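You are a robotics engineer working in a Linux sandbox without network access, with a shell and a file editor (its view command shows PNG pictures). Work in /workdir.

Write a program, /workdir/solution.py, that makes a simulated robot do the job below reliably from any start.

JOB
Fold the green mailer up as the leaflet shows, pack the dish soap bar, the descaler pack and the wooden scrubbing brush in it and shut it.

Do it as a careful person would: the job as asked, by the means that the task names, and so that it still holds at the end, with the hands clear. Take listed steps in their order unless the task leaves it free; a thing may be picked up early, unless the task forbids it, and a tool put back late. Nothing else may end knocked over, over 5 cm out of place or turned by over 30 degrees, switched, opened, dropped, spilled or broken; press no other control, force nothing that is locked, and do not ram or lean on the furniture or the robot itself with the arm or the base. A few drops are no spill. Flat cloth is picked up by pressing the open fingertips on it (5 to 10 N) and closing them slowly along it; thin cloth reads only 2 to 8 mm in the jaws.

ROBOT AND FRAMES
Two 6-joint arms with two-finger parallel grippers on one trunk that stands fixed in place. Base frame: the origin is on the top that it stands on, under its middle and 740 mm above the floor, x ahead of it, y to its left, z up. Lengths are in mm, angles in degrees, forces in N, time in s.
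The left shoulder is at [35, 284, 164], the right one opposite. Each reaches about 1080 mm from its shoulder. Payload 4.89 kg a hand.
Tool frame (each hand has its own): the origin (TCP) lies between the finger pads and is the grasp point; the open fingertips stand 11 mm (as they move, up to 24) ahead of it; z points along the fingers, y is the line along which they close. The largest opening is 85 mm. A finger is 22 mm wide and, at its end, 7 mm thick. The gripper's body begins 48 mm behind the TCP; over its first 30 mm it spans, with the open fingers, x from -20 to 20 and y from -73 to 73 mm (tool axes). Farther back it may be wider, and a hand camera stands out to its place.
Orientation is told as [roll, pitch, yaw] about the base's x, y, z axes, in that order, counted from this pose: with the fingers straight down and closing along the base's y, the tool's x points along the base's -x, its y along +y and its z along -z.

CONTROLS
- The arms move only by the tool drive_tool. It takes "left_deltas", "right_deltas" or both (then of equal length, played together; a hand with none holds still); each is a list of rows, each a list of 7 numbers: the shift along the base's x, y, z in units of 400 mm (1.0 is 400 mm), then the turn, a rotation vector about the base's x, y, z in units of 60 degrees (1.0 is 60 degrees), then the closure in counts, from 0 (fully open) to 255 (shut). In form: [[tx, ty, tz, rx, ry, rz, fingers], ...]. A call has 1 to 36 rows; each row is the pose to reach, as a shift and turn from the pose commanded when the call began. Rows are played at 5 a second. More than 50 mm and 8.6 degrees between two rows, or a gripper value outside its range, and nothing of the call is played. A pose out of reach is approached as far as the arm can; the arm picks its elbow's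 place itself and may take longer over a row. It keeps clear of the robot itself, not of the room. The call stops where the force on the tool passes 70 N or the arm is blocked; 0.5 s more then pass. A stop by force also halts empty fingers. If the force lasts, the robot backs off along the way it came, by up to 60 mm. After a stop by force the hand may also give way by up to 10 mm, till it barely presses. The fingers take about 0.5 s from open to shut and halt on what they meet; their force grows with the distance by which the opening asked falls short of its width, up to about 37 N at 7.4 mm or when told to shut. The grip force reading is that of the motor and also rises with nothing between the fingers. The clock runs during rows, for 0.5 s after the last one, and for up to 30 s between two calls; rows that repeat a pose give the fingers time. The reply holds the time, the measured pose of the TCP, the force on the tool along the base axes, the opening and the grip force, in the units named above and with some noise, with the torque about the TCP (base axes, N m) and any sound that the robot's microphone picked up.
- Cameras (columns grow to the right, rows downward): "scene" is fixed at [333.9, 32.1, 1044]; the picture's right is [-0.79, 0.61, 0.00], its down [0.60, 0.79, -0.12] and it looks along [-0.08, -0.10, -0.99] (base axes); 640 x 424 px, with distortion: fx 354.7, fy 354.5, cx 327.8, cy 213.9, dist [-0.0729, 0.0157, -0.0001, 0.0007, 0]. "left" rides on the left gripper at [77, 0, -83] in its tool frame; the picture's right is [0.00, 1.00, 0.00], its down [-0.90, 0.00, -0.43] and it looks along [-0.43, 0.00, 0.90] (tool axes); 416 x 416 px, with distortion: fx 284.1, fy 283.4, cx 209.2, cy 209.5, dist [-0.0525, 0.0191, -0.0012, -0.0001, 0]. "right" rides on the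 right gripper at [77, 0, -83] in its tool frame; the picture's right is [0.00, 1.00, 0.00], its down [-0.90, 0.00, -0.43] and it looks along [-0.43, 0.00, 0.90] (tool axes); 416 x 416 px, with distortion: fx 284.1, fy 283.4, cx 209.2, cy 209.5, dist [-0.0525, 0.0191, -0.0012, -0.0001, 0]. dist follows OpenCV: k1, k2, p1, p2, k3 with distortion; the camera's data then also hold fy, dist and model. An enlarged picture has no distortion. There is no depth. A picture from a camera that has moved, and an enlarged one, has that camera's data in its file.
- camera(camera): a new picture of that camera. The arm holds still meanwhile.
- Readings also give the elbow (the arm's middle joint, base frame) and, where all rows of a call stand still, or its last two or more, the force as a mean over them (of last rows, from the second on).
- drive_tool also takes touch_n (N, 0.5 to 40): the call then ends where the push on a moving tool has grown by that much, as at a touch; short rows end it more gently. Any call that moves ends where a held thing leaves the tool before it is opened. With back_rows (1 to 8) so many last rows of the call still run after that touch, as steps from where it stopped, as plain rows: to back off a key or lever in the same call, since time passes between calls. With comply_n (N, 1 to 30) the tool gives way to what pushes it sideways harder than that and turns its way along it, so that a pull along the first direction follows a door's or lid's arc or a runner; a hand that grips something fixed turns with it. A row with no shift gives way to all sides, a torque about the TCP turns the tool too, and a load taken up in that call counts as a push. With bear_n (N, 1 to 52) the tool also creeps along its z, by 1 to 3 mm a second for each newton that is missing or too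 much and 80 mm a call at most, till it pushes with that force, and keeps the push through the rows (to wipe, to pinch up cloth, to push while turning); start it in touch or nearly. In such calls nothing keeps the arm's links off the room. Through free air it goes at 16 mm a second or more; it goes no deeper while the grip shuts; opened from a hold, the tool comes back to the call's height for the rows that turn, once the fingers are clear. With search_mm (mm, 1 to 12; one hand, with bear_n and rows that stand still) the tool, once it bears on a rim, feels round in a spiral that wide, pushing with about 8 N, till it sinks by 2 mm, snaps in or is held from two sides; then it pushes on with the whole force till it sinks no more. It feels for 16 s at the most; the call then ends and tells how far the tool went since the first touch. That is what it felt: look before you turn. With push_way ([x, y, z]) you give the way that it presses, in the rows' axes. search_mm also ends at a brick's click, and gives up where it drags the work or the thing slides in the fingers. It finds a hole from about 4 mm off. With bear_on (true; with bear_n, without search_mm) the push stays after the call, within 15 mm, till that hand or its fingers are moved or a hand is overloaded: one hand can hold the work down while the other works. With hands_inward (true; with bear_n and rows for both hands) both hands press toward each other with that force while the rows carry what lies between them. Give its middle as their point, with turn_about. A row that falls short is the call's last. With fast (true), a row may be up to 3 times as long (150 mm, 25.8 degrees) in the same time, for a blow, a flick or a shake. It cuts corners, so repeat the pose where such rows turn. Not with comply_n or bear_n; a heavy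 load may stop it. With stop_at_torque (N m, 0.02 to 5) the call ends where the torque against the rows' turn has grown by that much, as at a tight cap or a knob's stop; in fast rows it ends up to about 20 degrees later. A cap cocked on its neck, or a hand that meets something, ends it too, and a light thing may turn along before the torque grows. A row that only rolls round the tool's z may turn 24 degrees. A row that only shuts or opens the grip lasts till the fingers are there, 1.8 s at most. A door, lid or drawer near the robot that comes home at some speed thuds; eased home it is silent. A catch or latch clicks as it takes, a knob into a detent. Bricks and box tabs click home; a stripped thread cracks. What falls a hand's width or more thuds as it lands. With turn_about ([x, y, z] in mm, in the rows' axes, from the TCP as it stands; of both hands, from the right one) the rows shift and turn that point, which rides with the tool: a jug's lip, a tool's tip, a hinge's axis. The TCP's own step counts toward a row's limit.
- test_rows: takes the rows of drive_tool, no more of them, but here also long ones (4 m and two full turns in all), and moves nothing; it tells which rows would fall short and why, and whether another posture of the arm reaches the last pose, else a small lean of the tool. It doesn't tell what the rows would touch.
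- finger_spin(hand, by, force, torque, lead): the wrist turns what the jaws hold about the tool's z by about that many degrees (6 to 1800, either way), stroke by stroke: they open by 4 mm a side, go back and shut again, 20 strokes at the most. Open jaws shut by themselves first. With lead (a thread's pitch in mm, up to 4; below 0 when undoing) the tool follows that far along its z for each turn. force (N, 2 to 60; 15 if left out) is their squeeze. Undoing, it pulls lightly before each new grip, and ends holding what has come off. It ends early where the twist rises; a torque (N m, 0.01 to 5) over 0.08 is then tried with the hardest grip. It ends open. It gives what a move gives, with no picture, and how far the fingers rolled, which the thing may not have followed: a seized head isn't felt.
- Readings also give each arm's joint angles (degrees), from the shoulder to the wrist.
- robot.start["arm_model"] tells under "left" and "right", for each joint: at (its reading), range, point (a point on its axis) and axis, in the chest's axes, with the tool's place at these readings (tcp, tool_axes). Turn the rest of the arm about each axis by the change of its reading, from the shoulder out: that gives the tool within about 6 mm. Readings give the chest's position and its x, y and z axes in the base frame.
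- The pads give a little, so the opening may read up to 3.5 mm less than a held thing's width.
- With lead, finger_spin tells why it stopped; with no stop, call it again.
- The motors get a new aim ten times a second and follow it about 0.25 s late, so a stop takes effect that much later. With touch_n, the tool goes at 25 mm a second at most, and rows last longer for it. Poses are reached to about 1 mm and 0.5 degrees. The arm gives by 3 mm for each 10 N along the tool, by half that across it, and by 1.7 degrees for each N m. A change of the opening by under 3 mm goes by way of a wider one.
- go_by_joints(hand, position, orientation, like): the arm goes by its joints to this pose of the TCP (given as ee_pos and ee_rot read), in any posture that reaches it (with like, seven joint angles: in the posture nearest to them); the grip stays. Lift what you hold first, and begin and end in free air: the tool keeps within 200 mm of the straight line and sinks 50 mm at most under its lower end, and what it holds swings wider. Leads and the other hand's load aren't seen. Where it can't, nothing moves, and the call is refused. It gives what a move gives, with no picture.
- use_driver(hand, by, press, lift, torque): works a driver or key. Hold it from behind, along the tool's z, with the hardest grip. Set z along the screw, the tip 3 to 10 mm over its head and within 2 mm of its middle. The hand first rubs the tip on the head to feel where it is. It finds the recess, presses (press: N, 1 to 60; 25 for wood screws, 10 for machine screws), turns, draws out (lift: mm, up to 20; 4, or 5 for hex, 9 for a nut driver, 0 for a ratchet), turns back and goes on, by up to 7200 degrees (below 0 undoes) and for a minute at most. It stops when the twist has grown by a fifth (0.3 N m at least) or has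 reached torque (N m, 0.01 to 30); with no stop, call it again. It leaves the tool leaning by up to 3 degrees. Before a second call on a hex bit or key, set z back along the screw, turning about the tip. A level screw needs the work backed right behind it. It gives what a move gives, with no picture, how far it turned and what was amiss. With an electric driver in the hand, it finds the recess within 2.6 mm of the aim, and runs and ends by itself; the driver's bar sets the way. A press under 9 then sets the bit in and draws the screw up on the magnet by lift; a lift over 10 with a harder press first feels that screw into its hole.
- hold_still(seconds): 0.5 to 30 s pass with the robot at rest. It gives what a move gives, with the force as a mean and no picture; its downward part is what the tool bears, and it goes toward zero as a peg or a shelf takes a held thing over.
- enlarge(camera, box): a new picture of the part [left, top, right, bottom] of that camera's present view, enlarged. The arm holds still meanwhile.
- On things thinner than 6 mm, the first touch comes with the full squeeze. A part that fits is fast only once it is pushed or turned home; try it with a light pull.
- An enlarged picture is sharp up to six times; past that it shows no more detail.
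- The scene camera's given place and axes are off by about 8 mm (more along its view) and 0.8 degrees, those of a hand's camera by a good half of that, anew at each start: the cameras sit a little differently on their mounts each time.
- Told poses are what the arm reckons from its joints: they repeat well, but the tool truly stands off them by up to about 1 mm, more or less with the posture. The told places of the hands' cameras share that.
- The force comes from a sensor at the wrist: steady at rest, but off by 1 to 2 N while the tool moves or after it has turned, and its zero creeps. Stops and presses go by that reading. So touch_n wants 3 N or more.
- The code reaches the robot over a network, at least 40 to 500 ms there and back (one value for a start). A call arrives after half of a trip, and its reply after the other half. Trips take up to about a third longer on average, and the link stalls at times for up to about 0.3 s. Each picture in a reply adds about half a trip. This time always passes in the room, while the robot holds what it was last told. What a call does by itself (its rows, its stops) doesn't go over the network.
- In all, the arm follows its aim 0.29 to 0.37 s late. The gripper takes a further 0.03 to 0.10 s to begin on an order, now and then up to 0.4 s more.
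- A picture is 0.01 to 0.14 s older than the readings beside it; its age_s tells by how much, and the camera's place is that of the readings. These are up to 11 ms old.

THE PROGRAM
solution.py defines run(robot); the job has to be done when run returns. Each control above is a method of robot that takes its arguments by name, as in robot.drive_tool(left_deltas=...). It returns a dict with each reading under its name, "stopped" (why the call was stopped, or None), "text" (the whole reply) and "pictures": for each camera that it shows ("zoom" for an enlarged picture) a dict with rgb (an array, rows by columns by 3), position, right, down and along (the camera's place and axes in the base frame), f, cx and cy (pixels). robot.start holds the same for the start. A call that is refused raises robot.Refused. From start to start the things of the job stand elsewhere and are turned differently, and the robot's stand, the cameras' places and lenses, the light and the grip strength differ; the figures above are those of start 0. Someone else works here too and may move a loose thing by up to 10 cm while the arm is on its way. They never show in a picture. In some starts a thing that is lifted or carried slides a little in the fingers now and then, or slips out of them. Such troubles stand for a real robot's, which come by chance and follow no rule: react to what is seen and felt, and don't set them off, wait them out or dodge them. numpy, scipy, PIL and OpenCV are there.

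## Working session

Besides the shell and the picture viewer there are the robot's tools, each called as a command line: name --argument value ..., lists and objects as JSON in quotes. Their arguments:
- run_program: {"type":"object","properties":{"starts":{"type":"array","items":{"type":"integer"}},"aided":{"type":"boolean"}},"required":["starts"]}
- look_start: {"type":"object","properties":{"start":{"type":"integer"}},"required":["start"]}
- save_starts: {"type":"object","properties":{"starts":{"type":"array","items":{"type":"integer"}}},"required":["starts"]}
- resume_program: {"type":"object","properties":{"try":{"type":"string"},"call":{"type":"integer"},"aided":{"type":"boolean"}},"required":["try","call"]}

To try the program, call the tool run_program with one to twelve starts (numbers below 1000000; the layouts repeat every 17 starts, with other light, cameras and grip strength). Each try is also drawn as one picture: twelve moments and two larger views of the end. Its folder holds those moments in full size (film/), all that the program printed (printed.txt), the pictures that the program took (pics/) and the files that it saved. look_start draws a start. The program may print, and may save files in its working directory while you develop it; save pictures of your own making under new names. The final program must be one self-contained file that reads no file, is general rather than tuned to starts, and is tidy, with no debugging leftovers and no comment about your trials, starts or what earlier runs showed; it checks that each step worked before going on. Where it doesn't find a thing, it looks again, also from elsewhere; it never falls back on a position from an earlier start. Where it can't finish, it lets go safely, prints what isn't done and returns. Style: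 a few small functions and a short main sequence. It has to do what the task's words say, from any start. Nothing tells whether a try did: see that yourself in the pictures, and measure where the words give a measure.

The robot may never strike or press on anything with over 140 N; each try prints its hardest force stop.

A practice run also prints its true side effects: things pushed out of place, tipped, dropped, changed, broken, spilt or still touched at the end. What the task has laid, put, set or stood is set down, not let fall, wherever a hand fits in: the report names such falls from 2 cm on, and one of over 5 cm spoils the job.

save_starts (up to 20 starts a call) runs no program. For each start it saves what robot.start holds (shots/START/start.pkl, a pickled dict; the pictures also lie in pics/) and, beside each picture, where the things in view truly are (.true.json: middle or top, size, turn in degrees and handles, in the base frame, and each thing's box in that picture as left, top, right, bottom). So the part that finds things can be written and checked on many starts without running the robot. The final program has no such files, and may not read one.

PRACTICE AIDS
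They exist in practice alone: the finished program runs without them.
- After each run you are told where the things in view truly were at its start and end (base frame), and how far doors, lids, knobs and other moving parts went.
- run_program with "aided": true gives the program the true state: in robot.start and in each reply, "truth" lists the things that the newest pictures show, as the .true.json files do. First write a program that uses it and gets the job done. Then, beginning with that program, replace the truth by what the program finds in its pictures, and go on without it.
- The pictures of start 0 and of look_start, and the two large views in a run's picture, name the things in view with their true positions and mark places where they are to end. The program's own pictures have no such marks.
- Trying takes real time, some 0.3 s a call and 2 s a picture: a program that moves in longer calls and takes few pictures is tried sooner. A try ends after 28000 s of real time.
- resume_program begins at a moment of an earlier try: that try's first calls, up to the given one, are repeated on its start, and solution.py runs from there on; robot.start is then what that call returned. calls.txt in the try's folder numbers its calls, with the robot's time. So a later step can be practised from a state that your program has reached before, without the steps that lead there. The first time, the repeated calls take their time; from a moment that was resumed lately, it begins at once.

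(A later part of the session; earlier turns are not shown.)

```bash
cd /workdir/dev; wc -l *.py; cat b.sh; cat f1.py; cat core.py
```

```text
    18 cal.py
    25 cal2.py
   238 core.py
    21 e1.py
    20 e10.py
     9 e11.py
     5 e12.py
    15 e13.py
    19 e14.py
    16 e14b.py
    10 e15.py
    15 e16.py
    10 e17.py
    31 e2.py
    22 e3.py
    30 e4.py
    71 e5.py
    20 e6.py
    26 e7.py
    13 e8.py
    19 e9.py
     6 ed.py
    10 f1.py
     1 f2.py
     7 f3.py
     1 f4.py
    48 geo.py
    53 kin.py
    77 lib0.py
    32 main.py
    64 mock.py
    18 sh.py
    95 sight.py
    93 spy.py
    23 st.py
    13 st2.py
    18 st3.py
    24 st4.py
     8 st5.py
   500 steps.py
   281 steps_old.py
    10 t1.py
    13 t2.py
    27 t3.py
    20 t4.py
    31 util.py
     7 v1.py
  2133 total
#!/bin/bash
cd /workdir/dev; e=$1; shift; cat core.py sight.py steps.py main.py spy.py $e.py > ../solution.py; python mock.py "$@"
def run(robot):
    t = [t for t in robot.start['truth'] if t['name'] == 'green mailer'][0]
    if t['centre'][0] == 179:
        j = Job.jaws; n = [0]
        def jaws(s, side, u, z, gap, lean=0):
            if (u, z) == (95.5, 19) and not n[0]: n[0] = 1; return j(s, side, 103, 19, 14)
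            if (u, gap) == (99, 7) and n[0] < 2: n[0] += z == 14; return j(s, side, 103, 19, 14)
            return j(s, side, u, z, gap, lean)
        Job.jaws = jaws
    dev(robot)
import re
from collections import namedtuple
from itertools import chain, product

import cv2
import numpy as np
from scipy.ndimage import map_coordinates
from scipy.optimize import least_squares
from scipy.spatial.distance import cdist
from scipy.spatial.transform import Rotation

HANDS = ("left", "right")
SHOULDER = {"left": np.array([60.0, 420.0, 164.0]), "right": np.array([60.0, -420.0, 164.0])}
SIDE = {"left": 1, "right": -1}
X, Y, Z = np.eye(3)
MAST = np.array([[0, 0, z, 22] for z in range(0, 900, 30)] + [[x, 0, z, 32] for x in (-50, -10, 30) for z in (30, 70)])


class Failed(Exception):
    """A step did not work and cannot be put right."""


def turn(axis, degrees):
    return Rotation.from_rotvec(np.radians(degrees) * np.asarray(axis, float)).as_matrix()


def way(degrees):
    return np.array([np.cos(np.radians(degrees)), np.sin(np.radians(degrees))])


def bearing(vector):
    return np.degrees(np.arctan2(vector[1], vector[0]))


def wrap(degrees, period=360):
    return (degrees + period / 2) % period - period / 2


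# A hand's pose is [x, y, z, lean_x, lean_y, heading, gap]: the point between the fingertips, the
# degrees that the wrist leans toward x and y, the direction of the camera's side, and the opening.

def tool_frame(pose):
    """The TCP and the tool's axes for a pose."""
    axes = turn([-pose[4], pose[3], 0], 1) @ turn(Z, pose[5]) @ np.diag([1.0, -1, -1])
    tip_ahead = np.sqrt(57 ** 2 - (max(pose[6], 0) / 2 - 5.5) ** 2) - 32.6
    return pose[:3] - tip_ahead * axes[:, 2], axes


def arm_swing(hand, pose):
    """The direction in which the arm points for a pose."""
    tcp, axes = tool_frame(pose)
    reach = (tcp - 242 * axes[:, 2] - SHOULDER[hand])[:2]
    return bearing(reach) + SIDE[hand] * np.degrees(np.arcsin(134 / max(np.hypot(*reach), 134)))


def unwound(hand, pose):
    """The same pose with its heading counted from the wrist's stop, so that no turn passes the stop."""
    pose = np.array(pose, float)
    stop = arm_swing(hand, pose)
    pose[5] = stop + (pose[5] - stop) % 360
    return pose


def arm_balls(hand, pose):
    """Balls [x, y, z, radius] that cover the arm's root, forearm and hand, and the wrist's room in degrees."""
    tcp, axes = tool_frame(pose)
    base, z = SHOULDER[hand], axes[:, 2]
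    wrist = tcp - 242 * z
    swing = arm_swing(hand, pose)
    out, side = np.append(way(swing), 0), np.append(way(swing - 90 * SIDE[hand]), 0)
    link = np.cross(side, z) * SIDE[hand]
    link /= np.linalg.norm(link)
    span = wrist - 100 * link - 134 * side - base
    length = np.linalg.norm(span)
    rise = np.arctan2(span[2], span @ out) + np.arccos(np.clip((425 ** 2 + length ** 2 - 392 ** 2) / (850 * length), -1, 1))
    elbow = base + 425 * (out * np.cos(rise) + Z * np.sin(rise))

    def rod(a, b, radius, count=6):
        return np.c_[np.linspace(a, b, count), np.full(count, radius)]

    def tool(x, y, behind):
        return tcp + axes @ [x, y, -behind]

    root = [rod(base - 110 * Z, base + 20 * Z, 72), rod(base + 38 * side, base + 158 * side, 72),
            rod(base + 138 * side, elbow + 138 * side, 52, 10)]
    fingers = [rod(tool(0, s * (pose[6] / 2 + 15), 28), tool(0, s * y, behind), 13, 4)
               for s in (-1, 1) for y, behind in ((pose[6] / 2, -12), (58, 70))]
    end = [rod(base + span - 13 * side, wrist - 100 * link, 45), rod(wrist - 100 * link, wrist + 10 * link, 42),
           rod(wrist - 20 * z, tool(0, 0, 95), 40), rod(tool(-38, 0, 100), tool(80, 0, 98), 22), *fingers]
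    room = 175 - np.degrees(np.arccos(np.clip(-link @ axes[:, 0], -1, 1)))
    return np.vstack(root), rod(elbow, base + span, 40, 10), np.vstack(end), min(3 * room, length - 150, 810 - length)


def clearance(poses):
    """Roughly the least room in mm between the arms, their own roots and the mast at these poses."""
    def apart(a, b):
        return (cdist(a[:, :3], b[:, :3]) - a[:, 3:] - b[:, 3]).min()

    rooms, arms = [], []
    for hand, pose in poses.items():
        root, forearm, end, room = arm_balls(hand, pose)
        rooms += [room, apart(root, end) - 10, apart(np.vstack([forearm, end]), MAST)]
        arms.append(np.vstack([root, forearm, end]))
    return min(rooms + [apart(*arms)] if len(arms) == 2 else rooms)


def detour(starts, ends):
    """A list of poses for both hands, from the starts to the ends, that keeps the arms clear of the robot."""
    def stops(hand):
        plain = [(starts[hand] + ends[hand]) / 2, starts[hand], ends[hand]]
        places = [(x, SIDE[hand] * y) for x, y in ((200, 120), (290, 170), (370, 260), (430, 370), (300, 0), (420, 80))]
        return plain + [np.r_[place, plain[0][2] + 20, 0, 0, plain[0][5:]] for place in places] if hand in moving else plain[:1]

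    def length(a, b):
        return [np.linalg.norm((b[hand] - a[hand]) * [1, 1, 1, 5, 5, 2, 0]) for hand in HANDS]

    def free(a, b):
        shares = np.linspace(0, 1, int(max(length(a, b)) / 25) + 2)
        return all(clearance({hand: a[hand] + s * (b[hand] - a[hand]) for hand in HANDS}) >= room for s in dice.permutation(shares))

    def near(poses):
        return {hand: pose + (hand in moving) * dice.uniform([-99, -99, 0, -25, -25, -30, 0], [99, 99, 60, 25, 25, 30, 0])
                for hand, pose in poses.items()}

    moving, dice = [hand for hand in HANDS if not np.array_equal(starts[hand], ends[hand])], np.random.default_rng(0)
    vias = [dict(zip(HANDS, pair)) for pair in product(*map(stops, HANDS))]
    vias.sort(key=lambda via: np.linalg.norm(length(starts, via)) + np.linalg.norm(length(via, ends)))
    for room in (20, 8, 0):
        room, trees = min(room, clearance(starts) - 3, clearance(ends) - 3), ([[starts]], [[ends]])
        for via in chain(vias, (near(tree[dice.integers(len(tree))][-1]) for tree in trees * 150)):
            links = [next((path + [via] for path in tree[:1] + tree[1:][-6:] if free(path[-1], via)), None) for tree in trees]
            if all(links):
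                return links[0] + links[1][-2::-1]
            for tree, link in zip(trees, links):
                tree += [link] if link else []
    raise Failed("the hands have no clear way to their places")


class Arms:
    """Moves both hands through lists of poses and keeps the latest readings."""

    def __init__(self, robot):
        self.robot, self.reading = robot, robot.start
        self.pose, self.aim, self.clicks = {}, {}, 0
        for hand in HANDS:
            self.adopt(hand, min(85.0, self.gap(hand)))

    def gap(self, hand):
        return self.reading[hand + "_finger_gap"]

    def force(self, hand):
        return np.array(self.reading[hand + "_contact_force"], float)

    def measured(self, hand):
        axes = Rotation.from_euler("xyz", self.reading[hand + "_ee_rot"], degrees=True).as_matrix()
        return np.array(self.reading[hand + "_ee_pos"], float), axes @ np.diag([-1.0, 1, -1])

    def adopt(self, hand, gap):
        """Take the measured pose as the commanded one."""
        tcp, axes = self.aim[hand] = self.measured(hand)
        up = -axes[:, 2]
        lean = way(bearing(up)) * np.degrees(np.arccos(np.clip(up[2], -1, 1)))
        heading = bearing(turn([lean[1], -lean[0], 0], 1) @ axes[:, 0])
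        pose = np.array([0, 0, 0, *lean, heading, gap])
        pose[:3] = tcp - tool_frame(pose)[0]
        self.pose[hand] = unwound(hand, pose)

    def spread(self, paths, step):
        """Cut the paths into rows; the hands pass their n-th poses together."""
        rows = {hand: [self.pose[hand]] for hand in paths}
        for i in range(max(map(len, paths.values()))):
            legs = {hand: path[min(i, len(path) - 1)] - rows[hand][-1] for hand, path in paths.items()}
            for leg in legs.values():
                leg[5] = wrap(leg[5])
            count = max(max(np.linalg.norm(leg[:3]) / step, np.linalg.norm(leg[3:6]) / 7.0) for leg in legs.values())
            count = max(1, int(np.ceil(count - 1e-6)))
            for hand, leg in legs.items():
                rows[hand] += [rows[hand][-1] + leg * (k + 1) / count for k in range(count)]
        return {hand: poses[1:] for hand, poses in rows.items()}

    def row(self, hand, pose):
        (tcp, axes), (tcp0, axes0) = tool_frame(pose), self.aim[hand]
        spin = np.degrees(Rotation.from_matrix(axes @ axes0.T).as_rotvec())
        return [float(x) for x in (*(tcp - tcp0) / 400, *spin / 60, np.clip(255 - 3 * pose[6], 0, 255))]

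    def move(self, paths, step=40, **options):
        """Follow the paths ({hand: [pose, ...]}) at `step` mm a row; False if the hands did not get there."""
        rows, meant = self.spread(paths, step), dict(self.pose)
        for _ in range(12):
            part = {hand: poses[:36] for hand, poses in rows.items()}
            deltas = {hand + "_deltas": [self.row(hand, p) for p in poses] for hand, poses in part.items()}
            self.reading = self.robot.drive_tool(**deltas, **options)
            self.clicks += self.reading["text"].count("click")
            stop = self.reading["stopped"] or ""
            short = [hand for hand in part if f"{hand} hand out of reach" in self.reading["text"]]
            for hand, poses in part.items():
                self.pose[hand], self.aim[hand] = poses[-1], tool_frame(poses[-1])
            for hand in HANDS if stop else short:
                self.adopt(hand, self.pose[hand][6])
            parted = re.search(r"row (\d+).*left the tool", stop)
            if short or stop and not parted:
                return False
            rows = {hand: poses[int(parted[1]) - 1 if parted else 36:] for hand, poses in rows.items()}
            if parted:  # Card that slides off a finger ends the call and relaxes both hands.
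                rows = self.spread({hand: rows.get(hand, [meant[hand]]) for hand in HANDS}, step)
            elif not any(rows.values()):
                return True
        return False

    def wait(self, seconds):
        self.reading = self.robot.hold_still(seconds=seconds)

    def picture(self, camera):
        return self.robot.camera(camera=camera)["pictures"][camera]


class Frame:
    """A place on the table with axes u and v; `flip` (1 or -1) tells on which side of v the u axis lies."""

    def __init__(self, origin, v_heading, flip):
        self.origin, self.v_heading, self.flip = np.array([*origin[:2], 0.0]), v_heading, flip
        self.axes = np.array([[*way(v_heading - 90 * flip), 0], [*way(v_heading), 0], Z]).T

    def to_base(self, points):
        return np.asarray(points, float) @ self.axes.T + self.origin

    def from_base(self, points):
        return (np.asarray(points, float) - self.origin) @ self.axes

    def toward(self, goal):
        """Frames on the way from this one to the goal."""
        spin = wrap(goal.v_heading - self.v_heading)
        return [Frame(self.origin + s * (goal.origin - self.origin), self.v_heading + s * spin, self.flip)
                for s in np.linspace(0, 1, int(abs(spin) / 5) + 2)]

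    def pose(self, hand, tip, lean=(0, 0), heading=0, gap=0):
        flat = self.axes[:2, :2]
        return unwound(hand, [*self.to_base(tip), *flat @ lean, bearing(flat @ way(heading)), gap])
```

```bash
cd /workdir/dev; cat sight.py main.py spy.py
```

```text
# The mailer in its own frame: u along the front wall, v from the floor's middle toward the lid.
CARD, HALF_V, WALL, LID, TUCK = 3.0, 58.75, 62.7, 114.5, 57.0
HALF_BLANK = [(12, -121.5), (95, -121.5), (125, -118), (149.5, -104), (149.5, -62), (168, -56), (229, -53), (229, 53), (168, 56),
              (149.5, 62), (149.5, 104), (125, 118), (110, 135), (125, 151), (141, 173), (141, 210), (87.5, 229), (82.5, 236),
              (82.5, 273), (77, 287), (62, 293), (0, 293)]
GREEN = (-1, 1, 0)
FINGERS_ROW = 0.63


def lay_out(corners, z, side=1):
    """Points and outward normals along an anticlockwise line of corners, mirrored for side -1."""
    edges = []
    for a, b in zip(np.array(corners[:-1], float), corners[1:]):
        length = np.linalg.norm(b - a)
        for point in np.linspace(a, b, int(length / 6) + 2)[1:-1]:
            edges.append([[*point, z], [(b - a)[1] / length, (a - b)[0] / length, 0]])
    return np.array(edges) * [side, 1, 1]


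class View:
    """A picture, reduced to how much each pixel has of one tint (weights of log red, green and blue)."""

    def __init__(self, picture, tint, mount=None):
        self.picture, self.mount = picture, np.zeros(6) if mount is None else mount
        self.image = np.log(cv2.GaussianBlur(np.float32(picture["rgb"]), (0, 0), 0.7) + 6) @ np.float32(tint)
        if mount is not None:
            self.image = self.image[:int(FINGERS_ROW * len(self.image))]

    def pixels(self, points, mount):
        """Where base points show, given the error of the camera's mount (three shifts and three turns)."""
        pic = self.picture
        seen = ((points - pic["position"]) @ np.transpose([pic["right"], pic["down"], pic["along"]]) - mount[:3]) @ turn(mount[3:], 1)
        x, y = np.moveaxis(np.clip(seen[..., :2] / np.maximum(seen[..., 2:], 1), -1.3, 1.3), -1, 0)
        k1, k2, p1, p2, k3 = pic.get("dist", np.zeros(5))
        r = x * x + y * y
        scale = 1 + k1 * r + k2 * r ** 2 + k3 * r ** 3 + 2 * (p1 * y + p2 * x)
        return np.stack([pic.get("fy", pic["f"]) * (y * scale + p1 * r) + pic["cy"], pic["f"] * (x * scale + p2 * r) + pic["cx"]])

    def at(self, points):
        """The tint at base points; NaN where they are out of sight."""
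        return map_coordinates(self.image, self.pixels(points, self.mount), order=1, cval=np.nan)

    def search(self, sides, headings, flip, cell, limits=(-9, 9), taken=()):
        """The frame in which the weakest of these outlines has most tint inside and least outside, and that contrast."""
        grid = np.moveaxis(np.mgrid[-300:650:cell, -600:600:cell], 0, -1)
        plan = np.float32(np.clip(self.at(np.insert(grid, 2, sides[0][0, 0, 2], axis=2)), *limits))
        plan[np.isnan(plan)] = np.nanmedian(plan)
        half, best = int(max(abs(side).max() for side in sides) * 1.42 / cell) + 4, (-np.inf, None)
        free = np.ones(plan.shape, np.uint8)
        for place in taken:
            free[np.linalg.norm(grid - place[:2], axis=2) < 25] = 0
        for heading in headings:
            axes, scores = Frame((0, 0), heading, flip).axes, []
            for side in sides:
                kernel = np.zeros((2 * half + 1,) * 2, np.float32)
                for out in (-2, -1, 1, 2):
                    cells = np.rint((side[:, 0] / cell + out * side[:, 1]) @ axes.T).astype(int) + half
                    np.add.at(kernel, (cells[:, 0], cells[:, 1]), -np.sign(out) / 2 / len(side))
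                scores.append(cv2.filter2D(plan, -1, kernel, borderType=cv2.BORDER_REPLICATE))
            _, score, _, (column, row) = cv2.minMaxLoc(np.min(scores, axis=0), free)
            if score > best[0]:
                best = score, Frame(grid[row, column], heading, flip)
        return best

    def edges(self, frame, outline, span):
        """Which points of the outline show an edge nearby, its pixels, and the mm outward that a pixel stands for."""
        lines = frame.to_base(outline[:, :1] + np.linspace(-span, span, 21)[:, None] * outline[:, 1:])
        tint = self.at(lines)
        inside, outside = tint[:, :3].mean(1, keepdims=True), tint[:, -3:].mean(1, keepdims=True)
        contrast = np.nan_to_num(inside - outside + 0 * tint.sum(1, keepdims=True))
        clear = contrast[:, 0] > max(0.03, 0.4 * np.percentile(contrast, 80))
        share = np.clip((tint - outside)[clear] / contrast[clear] * 2 - 0.5, 0, 1).mean(1)
        first, last = (self.pixels(lines[clear, i], self.mount) for i in (0, -1))
        return outline[clear, 0], first + share * (last - first), 2 * span * (last - first) / ((last - first) ** 2).sum(0)


def fit(views, outline, frame, calibrate=False):
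    """Refine a frame on the edges in the views; `calibrate` also corrects their camera's mount, in place."""
    def moved(x):
        return Frame(frame.origin[:2] + x[:2], frame.v_heading + x[2], frame.flip)

    def misfit(x):
        errors = [((view.pixels(moved(x).to_base(points), mount + calibrate * x[3:]) - pixels) * outward).sum(0)
                  for view, (points, pixels, outward) in zip(views, found)]
        return np.concatenate([*errors, x[:3] / 50, (calibrate * mount + x[3:]) / [2, 2, 2, 0.2, 0.2, 0.2]])

    mount = views[0].mount
    for span in (14, 8, 5) if calibrate else (8, 5):
        found = [view.edges(frame, outline, span) for view in views]
        x = least_squares(misfit, np.zeros(9), loss="soft_l1").x
        frame = moved(x)
        mount += calibrate * x[3:]
    return frame

    def let_go(self):
        """Set down what is carried, open the fingers and draw both hands back."""
        arms = self.arms
        for hand in HANDS:
            carrying = arms.gap(hand) > max(20, arms.pose[hand][6] + 6)
            pose = self.lower(hand, arms.pose[hand][2]) if carrying else arms.pose[hand]
            pose = with_gap(pose, min(85, arms.gap(hand) + (6 if carrying else 20)))
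            arms.move({hand: [pose] * 3 + [lifted(pose, 30)]}, step=10)
        self.fly({hand: self.rest(hand) for hand in HANDS})

    def attempt(self, step, *details):
        """Do a step; if it fails, let go, look anew and try again."""
        for tries_left in (3, 2, 1, 0):
            try:
                return step(*details)
            except Failed as trouble:
                if not tries_left:
                    raise
                print(f"Trying again: {trouble}.")
                self.let_go()
                self.look() if self.brought else self.find_blank()


def plan(job):
    return [("find the mailer", job.find_blank), ("bring it within reach", job.bring),
            ("fold up the front wall", job.front_wall), ("fold up the back wall", job.back_wall),
            ("turn in the far ears", job.ears, 1), ("turn in the near ears", job.ears, -1),
            ("roll in the near side wall", job.side_wall, -1), ("roll in the far side wall", job.side_wall, 1),
            ("fold the near wing", job.wing, -1), ("fold the far wing", job.wing, 1),
            *((f"pack the {good.name}", job.pack, good) for good in GOODS),
            ("fold the tuck flap", job.crease_tuck), ("shut the lid", job.shut)]

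# ---------------------------------------------------------------- dev only
np.set_printoptions(suppress=True, precision=1, linewidth=200)
_log = open('log.txt', 'w')
def log(*a):
    _log.write(' '.join(map(str, a)) + '\n'); _log.flush()
class Spy:
    def __init__(s, robot):
        s._r = robot; s.start = robot.start; s.Refused = robot.Refused; s.n = 0; s.T = {}; s.arms = None; s.F = None; s.tag = ''; s.last = {}
        s.note(robot.start)
    def note(s, r):
        o = []
        for t in sorted(r.get('truth') or [], key=lambda t: t['name']):
            n = t['name']; s.T[n.replace('green mailer ', '')] = t
            if n in ('green mailer', 'dish soap bar', 'descaler pack', 'wooden scrubbing brush', 'bread board', 'mailer leaflet'):
                v = np.r_[t['centre'], t['yaw'], t.get('tilt', 0)]
                if abs(v - s.last.get(n, 0)).max() > 1.2:
                    s.last[n] = v; c = t['centre'] if n[0] in 'gbm' or not s.F or abs(s.F.from_base(t['centre'])[:2]).max() > 100 else s.F.from_base(t['centre'])
                    o.append(f"{n.split()[-1]}{[int(round(x)) for x in c]},{t['yaw']:.0f},{v[4]:.0f}".replace(' ', ''))
            elif 'now' in t and abs(t['now'] - s.last.get(n, 0)) > 2: s.last[n] = t['now']; o.append(''.join(w[0] for w in n.split()[2:]).upper() + f"{t['now']:.0f}")
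        return ' '.join(o)
    def state(s, *states):
        if type(s._r).__name__ == 'Mock': s._r.states, s._r.J = states, s.J
    def frame(s, flip):
        t = s.T['green mailer']; s.F = Frame(t['centre'], t['yaw'] + 90, flip); return s.F
    def __getattr__(s, name):
        def call(**kw):
            import sys
            r = getattr(s._r, name)(**kw); s.n += 1; st = s.note(r); o = []
            f = sys._getframe(1); names = []
            while f and f.f_code.co_name != 'run':
                if f.f_code.co_name not in ('move', 'wait', 'picture', 'fly_alone', 'logged', 'attempt', 'dev'): names.append(f.f_code.co_name)
                f = f.f_back
            M = s.F.axes if s.F else np.eye(3)
            if 'left_ee_pos' in r and s.arms:
                for h in HANDS:
                    e = ''
                    if h + '_deltas' in kw:
                        e = f"e{M.T @ (np.array(r[h + '_ee_pos']) - s.arms.aim[h][0] - 400 * np.array(kw[h + '_deltas'][-1][:3]))} g{r[h + '_finger_gap']} "
                    o.append(f"{h[0].upper()} {e}F{M.T @ r[h + '_contact_force']}")
            ex = [l for l in r['text'].split('\n') if not l.startswith(('left_', 'right_', 'time', 'chest', 'stops so far', 'left joints allow', 'right joints allow'))] if name in ('drive_tool', 'hold_still') else ''
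            log(' '.join(f"#{s.n} t{r.get('time', 0):.0f} {'<'.join(names[:2])} {s.tag} {kw.get('camera', '')} {' '.join(o)} | {st} {ex or ''}".split()))
            return r
        return call
def variant(robot):
    return int(np.argmin(abs(np.array([427.8,462.7,448.3,453.4,444.1,453.9])-robot.start['pictures']['scene']['f'])))

S0=dict(FW=86,BW=80,L=4,TF=3); S1=dict(S0,RBE=88,RFE=88); S2=dict(S1,LBE=88,LFE=88); S3=dict(S2,BW=86,LOW=90,LWT=90,LIW=90); S4=dict(S3,ROW=90,RWT=90,RIW=90); S5=dict(S4,LLW=97); S6=dict(S5,RLW=97)
STATES=[[],[],[],[],[S0],[S1],[S2],[S3],[S4],[S5],[S6],[S6],[S6],[S6],[]]
def dev(robot, first=0, last=99, at=None, tries=True, fix=None):
    global View, fit, check
    mock = type(robot).__name__ == 'Mock'
    robot = Spy(robot); J = robot.J = Job(robot); A = robot.arms = J.arms
    T = robot.T.get('green mailer')
    if first:
        flip = 1 if T['centre'][1] < 0 else -1; J.far, J.near = HANDS[::flip]; J.frame = Frame(T['centre'], T['yaw'] + 90, flip); robot.F = J.frame
        J.brought = first > 1; J.height = 250 if first > 3 else 110; J.walls = set([-1, 1][:max(0, first - 6)])
        if first > 1: J.creased = {FRONT_WALL if flip > 0 else TUCK_FLAP}
        if at and mock: J.frame = J.station(*at)
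        if fix is not None: J.mounts[J.far][:] = fix
    if mock:
        class View:
            picture = mount = None
            def __init__(s, *a): pass
            def search(s, sides, H, flip, *a): return 1, Frame(T['centre'], T['yaw'] + 90, flip) if len(H) > 80 else J.frame
            def at(s, p): return np.zeros(1)
        fit = lambda v, o, f, **k: f
        check = lambda *a: None
        import util
        J.spot = lambda g, v: Frame(robot.T[g.name]['centre'], robot.T[g.name]['yaw'], 1)
        def lower(h, d): A.move({h: [np.r_[A.pose[h][:2], 9, A.pose[h][3:]]]}); return A.pose[h]
        J.lower = lower
    else:
        fit0, search0 = fit, View.search
        def search(s, *a, **k):
            r = search0(s, *a, **k); robot.score = r[0]; return r
        View.search = search
        def fit(views, outline, frame, **k):
            f = fit0(views, outline, frame, **k); w = outline[:, 0, 0].max()
            name = next((g.name for g in GOODS if abs(g.width / 2 - w) < .1), 'green mailer'); t = robot.T.get(name)
            if name[0] == 'g': robot.F = f
            e = f"err {f.from_base(t['centre'])[:2]} {wrap(f.v_heading - t['yaw'], 90):.1f}" if t else ''
            log(f"  SEE {name.split()[-1]} {robot.score:.3f} {f.origin[:2]} {f.v_heading:.1f} {e} {np.round(views[0].mount, 2).tolist() if k else ''}".replace('.', ','))
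            return f
    for i, (name, step, *d) in list(enumerate(plan(J)))[first:last + 1]:
        robot.state(*STATES[i]); log(f'== {i} {name} @{robot.n}')
        def logged(*d):
            try: step(*d)
            except Failed as e: log('  FAIL', e); raise
        try: J.attempt(logged, *d) if tries else logged(*d)
        except Failed as e: print('not done:', name, e); return
    J.let_go(); A.picture('scene'); T = robot.T; F = Frame(T['green mailer']['centre'], T['green mailer']['yaw'] + 90, J.frame.flip)
    log('== end', *(np.int32(F.from_base(T[g.name]['centre'])) for g in GOODS), *(T.get(n, {}).get('now') for n in ('lid', 'tuck flap', 'left lid wing', 'right lid wing')))
```

```bash
cd /workdir/dev; sed -n 1,330p steps.py
```

```text
# Where the mailer stands for each stage, as (x, y, heading of v), when it starts on the robot's right.
WALLS_AT, FAR_EARS_AT, SIDES_AT, NEAR_WING_AT, LID_AT = (255, -185, 170), (255, -170, 197), (255, -160, 213), (255, -140, 230), (230, -95, 178)
TURNING_AT = (175, -250, 90), (218, -285, 135)
FRONT_WALL, TUCK_FLAP = (-HALF_V, -90, WALL), (HALF_V + WALL + LID, 90, TUCK)

Good = namedtuple("Good", "name length width tint contrast u")
GOODS = (Good("descaler pack", 84, 42, (0, -1, 1), 0.2, -49), Good("dish soap bar", 76, 46, (0, 1, -1), 0.15, 47),
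         Good("wooden scrubbing brush", 88, 36, (1, -1, 0), 0.045, -2))


def raised(pose, height):
    return np.r_[pose[:2], max(pose[2], height), pose[3:]]


def lifted(pose, by):
    return pose + np.r_[0, 0, by, 0, 0, 0, 0]


def with_gap(pose, gap):
    return np.r_[pose[:6], gap]


def aloft(poses, height):
    """These hands' poses drawn back and up together till the lower one has this height."""
    rise = max(0, height - min(pose[2] for pose in poses.values()))
    ups = {hand: np.clip(height + 60 - pose[2], 0, rise) for hand, pose in poses.items()}
    return {hand: pose + np.r_[pose[3:5] * min(ups[hand], 70) / 70, ups[hand], 0, 0, 0, 0] for hand, pose in poses.items()}


def check(condition, trouble):
    if not condition:
        raise Failed(trouble)


class Flap:
    """The front wall or the tuck flap while its crease lies on the table, worked by one hand at `u`."""

    def __init__(self, frame, part, hand, u, camera=180):
        self.frame, self.part, self.hand, self.u, self.camera, self.length = frame, part, hand, u, camera, part[2]
        self.hinge, self.out = np.array([u, part[0], CARD / 2]), np.append(way(part[1]), 0)

    def point(self, angle, radius, under=0.0):
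        cos, sin = way(angle)
        return self.hinge + self.out * (radius * cos + under * sin) + Z * (radius * sin - under * cos)

    def push(self, angle, bite, drop=0, gap=50, lean=5):
        """The outer finger's toe is `drop` mm below the point of the flap that is `bite` mm in from its edge."""
        cos, sin = way(lean)
        tip = self.point(angle, self.length - bite, CARD / 2) - drop * Z - gap / 2 * (self.out * cos - Z * sin)
        return self.frame.pose(self.hand, tip, lean * self.out[:2], self.camera, gap)

    def pinch(self, frame):
        return frame.pose(self.hand, self.point(90, self.length - 18), (0, 0), self.camera)


class Job:
    """The near hand is the one on the mailer's side of the robot; u counts toward the far hand."""

    def __init__(self, robot):
        self.arms, self.frame = Arms(robot), Frame((0, 0), 0, 1)
        self.mounts = {hand: np.zeros(6) for hand in HANDS}
        self.creased, self.walls, self.packed = set(), set(), []
        self.height, self.brought, self.lid_down = 110, False, False
        self.far, self.near = HANDS

    def station(self, x, y, heading):
        return Frame((x, y * self.frame.flip), heading * self.frame.flip, self.frame.flip)

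    def rest(self, hand):
        return np.array([430, SIDE[hand] * (200 if hand == self.far else 320), 260, 0, 0, 180, 50.0])

    def fly(self, goals, above=0, height=None):
        """Draw the hands up and back, take them over, and down to `above` mm over these poses."""
        arms = self.arms
        starts, ends = ({**arms.pose, **aloft({hand: poses[hand] for hand in goals}, height or self.height)} for poses in (arms.pose, goals))
        stops = detour(starts, ends)
        paths = {hand: [pose for a, b in zip(stops, stops[1:]) for pose in (a[hand], (a[hand] + b[hand]) / 2)]
                 + [ends[hand], lifted(goal, above)] for hand, goal in goals.items()}
        check(arms.move(paths), "a hand could not get to its place")

    def alone(self, hand, pose):
        """One hand at a pose and the other out of its way."""
        return {**{other: self.rest(other) for other in HANDS}, hand: pose}

    def release(self, hand, gap=40):
        self.arms.move({hand: [with_gap(self.arms.pose[hand], gap)] * 2})

    def pinches_card(self, hand):
        return 1 < self.arms.gap(hand) < 6

    # Seeing

    def view(self, hand, target, tint, height=330, roll=180, shift=0):
        """Look down at the target with a hand's camera, from the nearest place that the arm reaches with ease."""
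        def viewpoint(eye):
            heading = arm_swing(hand, np.r_[eye, height, 0, 0, 0, 85]) + roll
            lean = np.degrees(np.arctan((eye - target[:2]) / (height + 110))) - 12 * way(heading)
            return np.r_[eye - 1.7 * lean - 75 * way(heading), height, lean, heading, 85]

        eyes = np.linspace(target[:2] + [0, shift * SIDE[hand]], (330, 80 * SIDE[hand]), 16)
        self.fly(self.alone(hand, max(map(viewpoint, eyes), key=lambda pose: min(40, clearance(self.alone(hand, pose))))))
        return View(self.arms.picture(hand), tint, self.mounts[hand])

    def find_blank(self):
        outline = np.vstack([lay_out(HALF_BLANK, CARD, side) for side in (1, -1)])
        for hand in (None, *HANDS):
            view = self.view(hand, np.array([180, 190 * SIDE[hand]]), GREEN, 400) if hand else View(self.arms.picture("scene"), GREEN)
            score, found = view.search([outline], range(0, 360, 4), 1, 8, (0, 0.15))
            if score > 0.05:
                break
        check(score > 0.05, "the flat mailer is nowhere to be seen")
        middle = found.to_base((0, 50, 0))
        flip = 1 if middle[1] < 0 else -1
        self.far, self.near = HANDS[::flip]
        views = [self.view(self.far, middle, GREEN, 350, roll, shift) for roll, shift in ((90, 0), (180, 250), (270, 0))]
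        score, found = max((view.search([outline], range(0, 360, 2), flip, 6, (0, 0.15)) for view in views[::2]), key=lambda best: best[0])
        check(score > 0.06, "the flat mailer is not where it seemed to be")
        self.frame = fit(views, outline, found, calibrate=True)

    def outline(self):
        """The edges of the half-folded mailer that show from above."""
        parts = []
        for side in (1, -1):
            if side in self.walls:
                parts += [lay_out([(12, -58), (93, -58)], 64, side), lay_out([(99.5, -58), (99.5, 45)], 64, side)]
            else:
                parts.append(lay_out([(170, -56), (229, -53), (229, 53), (170, 56)], CARD + 8 * len(self.walls), side))
        return np.vstack(parts)

    def look(self):
        """Find the mailer anew; gives the view."""
        for height in (330, 420, 330):
            view = self.view(self.far, self.frame.to_base((0, -15, 0)), GREEN, height, 180 + 90 * self.frame.flip)
            score, found = view.search([self.outline()], self.frame.v_heading + np.arange(-30, 31, 2), self.frame.flip, 4, (0, 0.15))
            if score > 0.06:
                shift, self.frame = np.linalg.norm(found.origin - self.frame.origin), fit([view], self.outline(), found)
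                if score > 0.09 and shift < 30:
                    return view
        raise Failed("the mailer was lost from sight")

    def gone(self, points):
        """Look whether the card has left these places."""
        view = self.look()
        return not (view.at(self.frame.to_base(points)) > 0.1).any()

    # Front and back wall

    def pressing(self, hand, spot, toward, lean=25, camera=0):
        """The pose in which the fingertips rest on the card at `spot`, the wrist leaning `toward` degrees."""
        cos, sin = way(lean)
        return self.frame.pose(hand, [*(spot - 11 * cos * way(toward)), CARD + 11 * sin], lean * way(toward), toward + camera)

    def hold_down(self, holder, hold, others=None, height=None):
        """One hand presses the mailer to the table; the other may go to its place meanwhile."""
        goals = {holder: hold, **(others or {})}
        self.fly(goals, 10, height)
        before = self.arms.force(holder)[2]
        self.arms.move({hand: [lifted(pose, -15 * (hand == holder))] for hand, pose in goals.items()}, step=7)
        check(self.arms.force(holder)[2] - before > 20, "the mailer could not be held down")

    def stand_up(self, flap, holder, hold):
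        """Raise a flap, at first by the friction of a finger pad on its edge, and pinch it upright."""
        arms, hand = self.arms, flap.hand
        if flap.part in self.creased:
            self.hold_down(holder, hold, {hand: flap.push(34, -8, 15)})
        else:
            self.hold_down(holder, hold, {hand: flap.push(0, -6, 2)})
            free = arms.force(hand)
            for _ in range(3):
                arms.move({hand: [flap.push(0, 8, 2)]}, step=4)
                missing = 18 - (arms.force(hand) - free) @ self.frame.axes @ flap.out
                if abs(missing) < 3:
                    break
                flap.length -= np.clip(missing / 4, -3, 3)
            check(missing < 10, "the flap's edge was not felt")
            arms.move({hand: [flap.push(a, min(8, 10 - a / 14)) for a in (2, 5, 9, 14, 20, 27, 34, 42, 50, 58, 58)]})
            arms.move({hand: [flap.push(55, -6), flap.push(30, -6), flap.push(5, -6)]}, step=15)
            arms.move({hand: [flap.push(15, 4, 15), flap.push(20, 5, 15), flap.push(27, 4, 15)]}, step=6)
        scoop = [flap.push(a, max(0, 6 - a / 12), 15, 50 - (a - 25) * 0.43, 5 - (a - 25) / 13) for a in range(34, 91, 8)]
        arms.move({hand: scoop + [flap.push(90, 18, 0, gap, 0) for gap in (22, 12, 6)] + [flap.pinch(self.frame)] * 2})
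        self.creased.discard(flap.part)
        check(self.pinches_card(hand), "the flap did not come up")
        self.creased.add(flap.part)

    def shove(self):
        """Turn the blank by its edge, so that its near ear comes out from under the arm's foot."""
        start, end = self.side_pose(1, 198, -70, -0.5), self.side_pose(1, 240, 15, -0.5)
        self.fly(self.alone(self.far, start), 10)
        self.arms.move({self.far: [start, end]}, step=8)
        self.find_blank()

    def bring(self):
        """Slide the blank to where both hands reach it, by whichever of its two ends points ahead."""
        if np.linalg.norm((self.frame.to_base((-150, -85, 0)) - SHOULDER[self.near])[:2]) < 90:
            self.shove()
        lid_ahead = self.frame.axes[0, 1] > 0
        part, v = (TUCK_FLAP, 160) if lid_ahead else (FRONT_WALL, 22)
        frames = [self.frame]
        for place in (*TURNING_AT, WALLS_AT) if lid_ahead else (WALLS_AT,):
            frames += frames[-1].toward(self.station(*place))[1:]
        plans = []
        for (hand, holder), u, camera in product(((self.near, self.far), (self.far, self.near)), (30, -30, 65, -65), (180, 0)):
            flap = Flap(self.frame, part, hand, u, camera)
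            path = [flap.pinch(frame) for frame in frames]
            room = min(clearance(self.alone(hand, pose)) for pose in path)
            for toward, back in product(range(0, 181, 20), (0, 180)) if room > -10 else ():
                hold = self.pressing(holder, (u, v), -np.sign(part[1]) * toward, 40, back)
                first, last = ({holder: hold, hand: pose} for pose in (flap.push(0, -8), flap.push(90, 18, 0, 22, 0)))
                rooms = [room, *map(clearance, (aloft(first, self.height), first, last, {**last, **aloft({holder: hold}, self.height)}))]
                plans.append((min(rooms) + min(rooms[1], 40) / 10 + 5 * (hand == self.near), flap, holder, hold, path))
        check(plans, "the blank lies out of the hands' reach")
        room, flap, holder, hold, path = max(plans, key=lambda plan: plan[0])
        self.stand_up(flap, holder, hold)
        self.fly({holder: self.rest(holder)})
        self.arms.move({flap.hand: path + path[-1:]}, step=15)
        self.arms.move({flap.hand: [Flap(frames[-1], part, flap.hand, flap.u, flap.camera).push(a, 0, 12, 50, 0) for a in (65, 50, 35)]})
        self.frame = frames[-1]
        self.look()
        check(np.linalg.norm(self.frame.origin - frames[-1].origin) < 40, "the blank did not come along")
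        self.brought = True

    def front_wall(self):
        arms, hand = self.arms, self.near
        flap, aside = (Flap(self.frame, FRONT_WALL, hand, u) for u in (30, -35))
        self.stand_up(flap, self.far, self.pressing(self.far, (35, 22), 45, 34))
        over = [aside.push(a, 13, 0, 22, 0) for a in range(70, 151, 10)]
        arms.move({hand: [flap.push(90, 18, 0, 22, 0), aside.push(90, 18, 0, 22, 0)] + over[2:]}, step=20)
        arms.wait(8)
        check(arms.move({hand: over[::-1]}), "the front wall could not be bent over")

    def back_wall(self):
        """Lift the lid by its tuck flap and bend the back wall well past upright, since card springs back."""
        def carry(angle):
            lean, length = -0.7 * max(0, angle - 100), WALL + LID + 1 + 1.5 * max(0, 1 - angle / 70)
            v, z = [HALF_V, CARD / 2] + length * way(angle) + (TUCK - 18) * way(90 - lean)
            return self.frame.pose(hand, (20, v, z), (0, lean), 180)

        arms, hand = self.arms, self.near
        self.stand_up(Flap(self.frame, TUCK_FLAP, hand, 20), self.far, self.pressing(self.far, (20, 160), -50, 38))
        self.hold_down(self.far, self.pressing(self.far, (150, 0), 0, 32))
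        self.height = 250
        arms.move({hand: [carry(angle) for angle in (*range(4, 145, 4), 147, 150)]})
        arms.wait(8)
        arms.move({hand: [carry(angle) for angle in range(145, 84, -5)]})
        check(self.pinches_card(hand), "the lid slipped from the fingers")
        self.release(hand, 70)

    def slide(self, place):
        """Slide the mailer by its front wall, which also sets that wall upright again."""
        frames = self.frame.toward(self.station(*place))
        plans = [(hand, [Flap(frame, FRONT_WALL, hand, u, camera).pinch(frame) for frame in frames])
                 for hand, u, camera in product((self.near, self.far), (30, -30), (180, 0))]
        hand, path = max(plans, key=lambda plan: min(30, *(clearance({plan[0]: pose}) for pose in plan[1])))
        self.fly(self.alone(hand, with_gap(path[0], 50)))
        self.arms.move({hand: path[:1] * 3})
        check(self.pinches_card(hand), "the front wall does not stand")
        self.arms.move({hand: path + path[-1:] + [with_gap(path[-1], 30)] * 2}, step=15)
        self.frame = frames[-1]
        self.look()

    # Ears and side walls

    def hands(self, side):
        """The hand on this side of the mailer and the other one."""
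        return (self.far, self.near)[::side]

    def side_pose(self, side, u, v, z, lean=(0, 0), heading=-90, gap=0):
        """A pose of the hand on this side, given as for the side where u is positive."""
        return self.frame.pose(self.hands(side)[0], (side * u, v, z), (side * lean[0], lean[1]), 90 + side * (heading - 90), gap)

    def ears(self, side):
        arms, (hand, holder) = self.arms, self.hands(side)
        self.slide(FAR_EARS_AT if side > 0 else SIDES_AT)
        back = [self.side_pose(side, u, v, z, lean * way(toward), max(toward, -53)) for u, v, z, lean, toward in (
            (154, 92, 17, 26, 0), (145, 80, 17, 27, 0), (142, 45, 17, 27, -10), (128, 28, 17, 24, -40), (103, 20, 17, 20, -65),
            (80, 20, 16, 20, -65), (64, 27, 13, 20, -65), (61, 36, 11, 20, -65))]
        front = [self.side_pose(side, u, v, 13, lean * way(toward)) for u, v, lean, toward in (
            (135, -92, 18, -90), (135, -50, 18, -70), (122, -28, 18, -40), (92, -20, 15, -10), (66, -25, 10, 0), (57, -34, 8, 10))]
        self.hold_down(holder, self.pressing(holder, (-50 * side - 5, -3), 90 + 90 * side, 15, 15 * side - 10), {hand: back[0]})
        arms.move({hand: back[1:]}, step=12)
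        arms.move({hand: back[:3:-1] + [self.side_pose(side, 125, 15, 17, 20 * way(-65), -53)]}, step=15)
        self.fly({hand: front[0]}, 10)
        arms.move({hand: front}, step=12)
        arms.move({hand: [self.side_pose(side, u, v, z, (8, -8)) for u, v, z in ((57, -20, 13), (60, 5, 20), (70, 10, 75))]}, step=12)
        check(self.gone([(135 * side, v, 55) for v in range(-85, -60, 3)]), "an ear still sticks out")

    def jaws(self, side, u, z, gap, lean=0):
        """The pose astride a side flap with the outer finger's toe at (u, z), leaning outward."""
        cos, sin = way(lean)
        return self.side_pose(side, u - gap / 2 * cos, 0, z + gap / 2 * sin, (lean, -7), gap=gap)

    def hold_side(self, side, others):
        """Pinch this side's wall down by the floor or, while there is no wall, its back ear."""
        arms, hand = self.arms, self.hands(side)[0]
        if side in self.walls:
            self.fly({hand: self.jaws(side, 113, 8, 36), **others})
            arms.move({hand: [self.jaws(side, 95, 8, 0)] * 3 + [self.jaws(side, 95, -6, 0)]}, step=7)
        else:
            self.fly({hand: self.side_pose(side, 97, 36, 11, (0, -8), gap=36), **others})
            arms.move({hand: [self.side_pose(side, 95, 36, 11, (0, -8))] * 4 + [self.side_pose(side, 95, 34, 6, (0, -22))]}, step=2)
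            arms.move({hand: [self.side_pose(side, 95, 34, -4, (0, -22))]}, step=4)
        check(1 < arms.gap(hand) < 13, "the mailer's side could not be gripped")

    def raise_side(self, side):
        """Tip the mailer so that the side flap lifts, stand the flap up and bend its upper half inward."""
        arms, (hand, holder) = self.arms, self.hands(side)
        level = arms.pose[holder]
        arms.move({holder: [level + np.r_[0, 0, 3, -20 * side * self.frame.axes[:2, 0], 0, 0]]}, step=0.5)
        arms.move({hand: [self.jaws(side, 225, 88, 60, 20), self.jaws(side, 196, 88, 60, 20)]}, step=8)
        arms.move({hand: [self.jaws(side, 155, 92, 60, 10)], holder: [level]}, step=4)
        arms.move({hand: [self.jaws(side, 100, 95, 50)]}, step=8)
        for a in range(20, 101, 20):
            arms.move({hand: [self.jaws(side, 98 - 32 * way(a)[1], 66 + 30 * way(a)[0], 50)]}, step=5)
        arms.move({hand: [self.jaws(side, *at) for at in ((80, 100, 50), (125, 135, 55), (226, 135, 58), (226, 78, 58))]}, step=20)
        arms.move({hand: [self.jaws(side, 109, 76, 58)] * 2}, step=10)

    def roll_in(self, side):
        """Roll the side flap over the ears, squeeze it and press it down; True if its tabs clicked home."""
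        arms, hand, clicks = self.arms, self.hands(side)[0], self.arms.clicks
        for at in ((106, 58, 54), (105, 45, 50, -3), (106, 33, 46, -7), (108, 25, 40, -10), (110, 21, 35, -12),
                   (103, 19, 17, -6), (99, 19, 7), (95.5, 19, 0), (99, 14, 7), (112, 17, 36)):
            arms.move({hand: [self.jaws(side, *at)] * 2}, step=10)
        top = self.side_pose(side, 93, 0, 66, (0, -7))
        arms.move({hand: [self.jaws(side, 112, 85, 36), lifted(top, 19), lifted(top, 6)]}, step=15)
        arms.move({hand: [lifted(top, -10)] * 3}, step=2)
        arms.move({hand: [lifted(top, 25)]}, step=10)
        return arms.clicks > clicks
```

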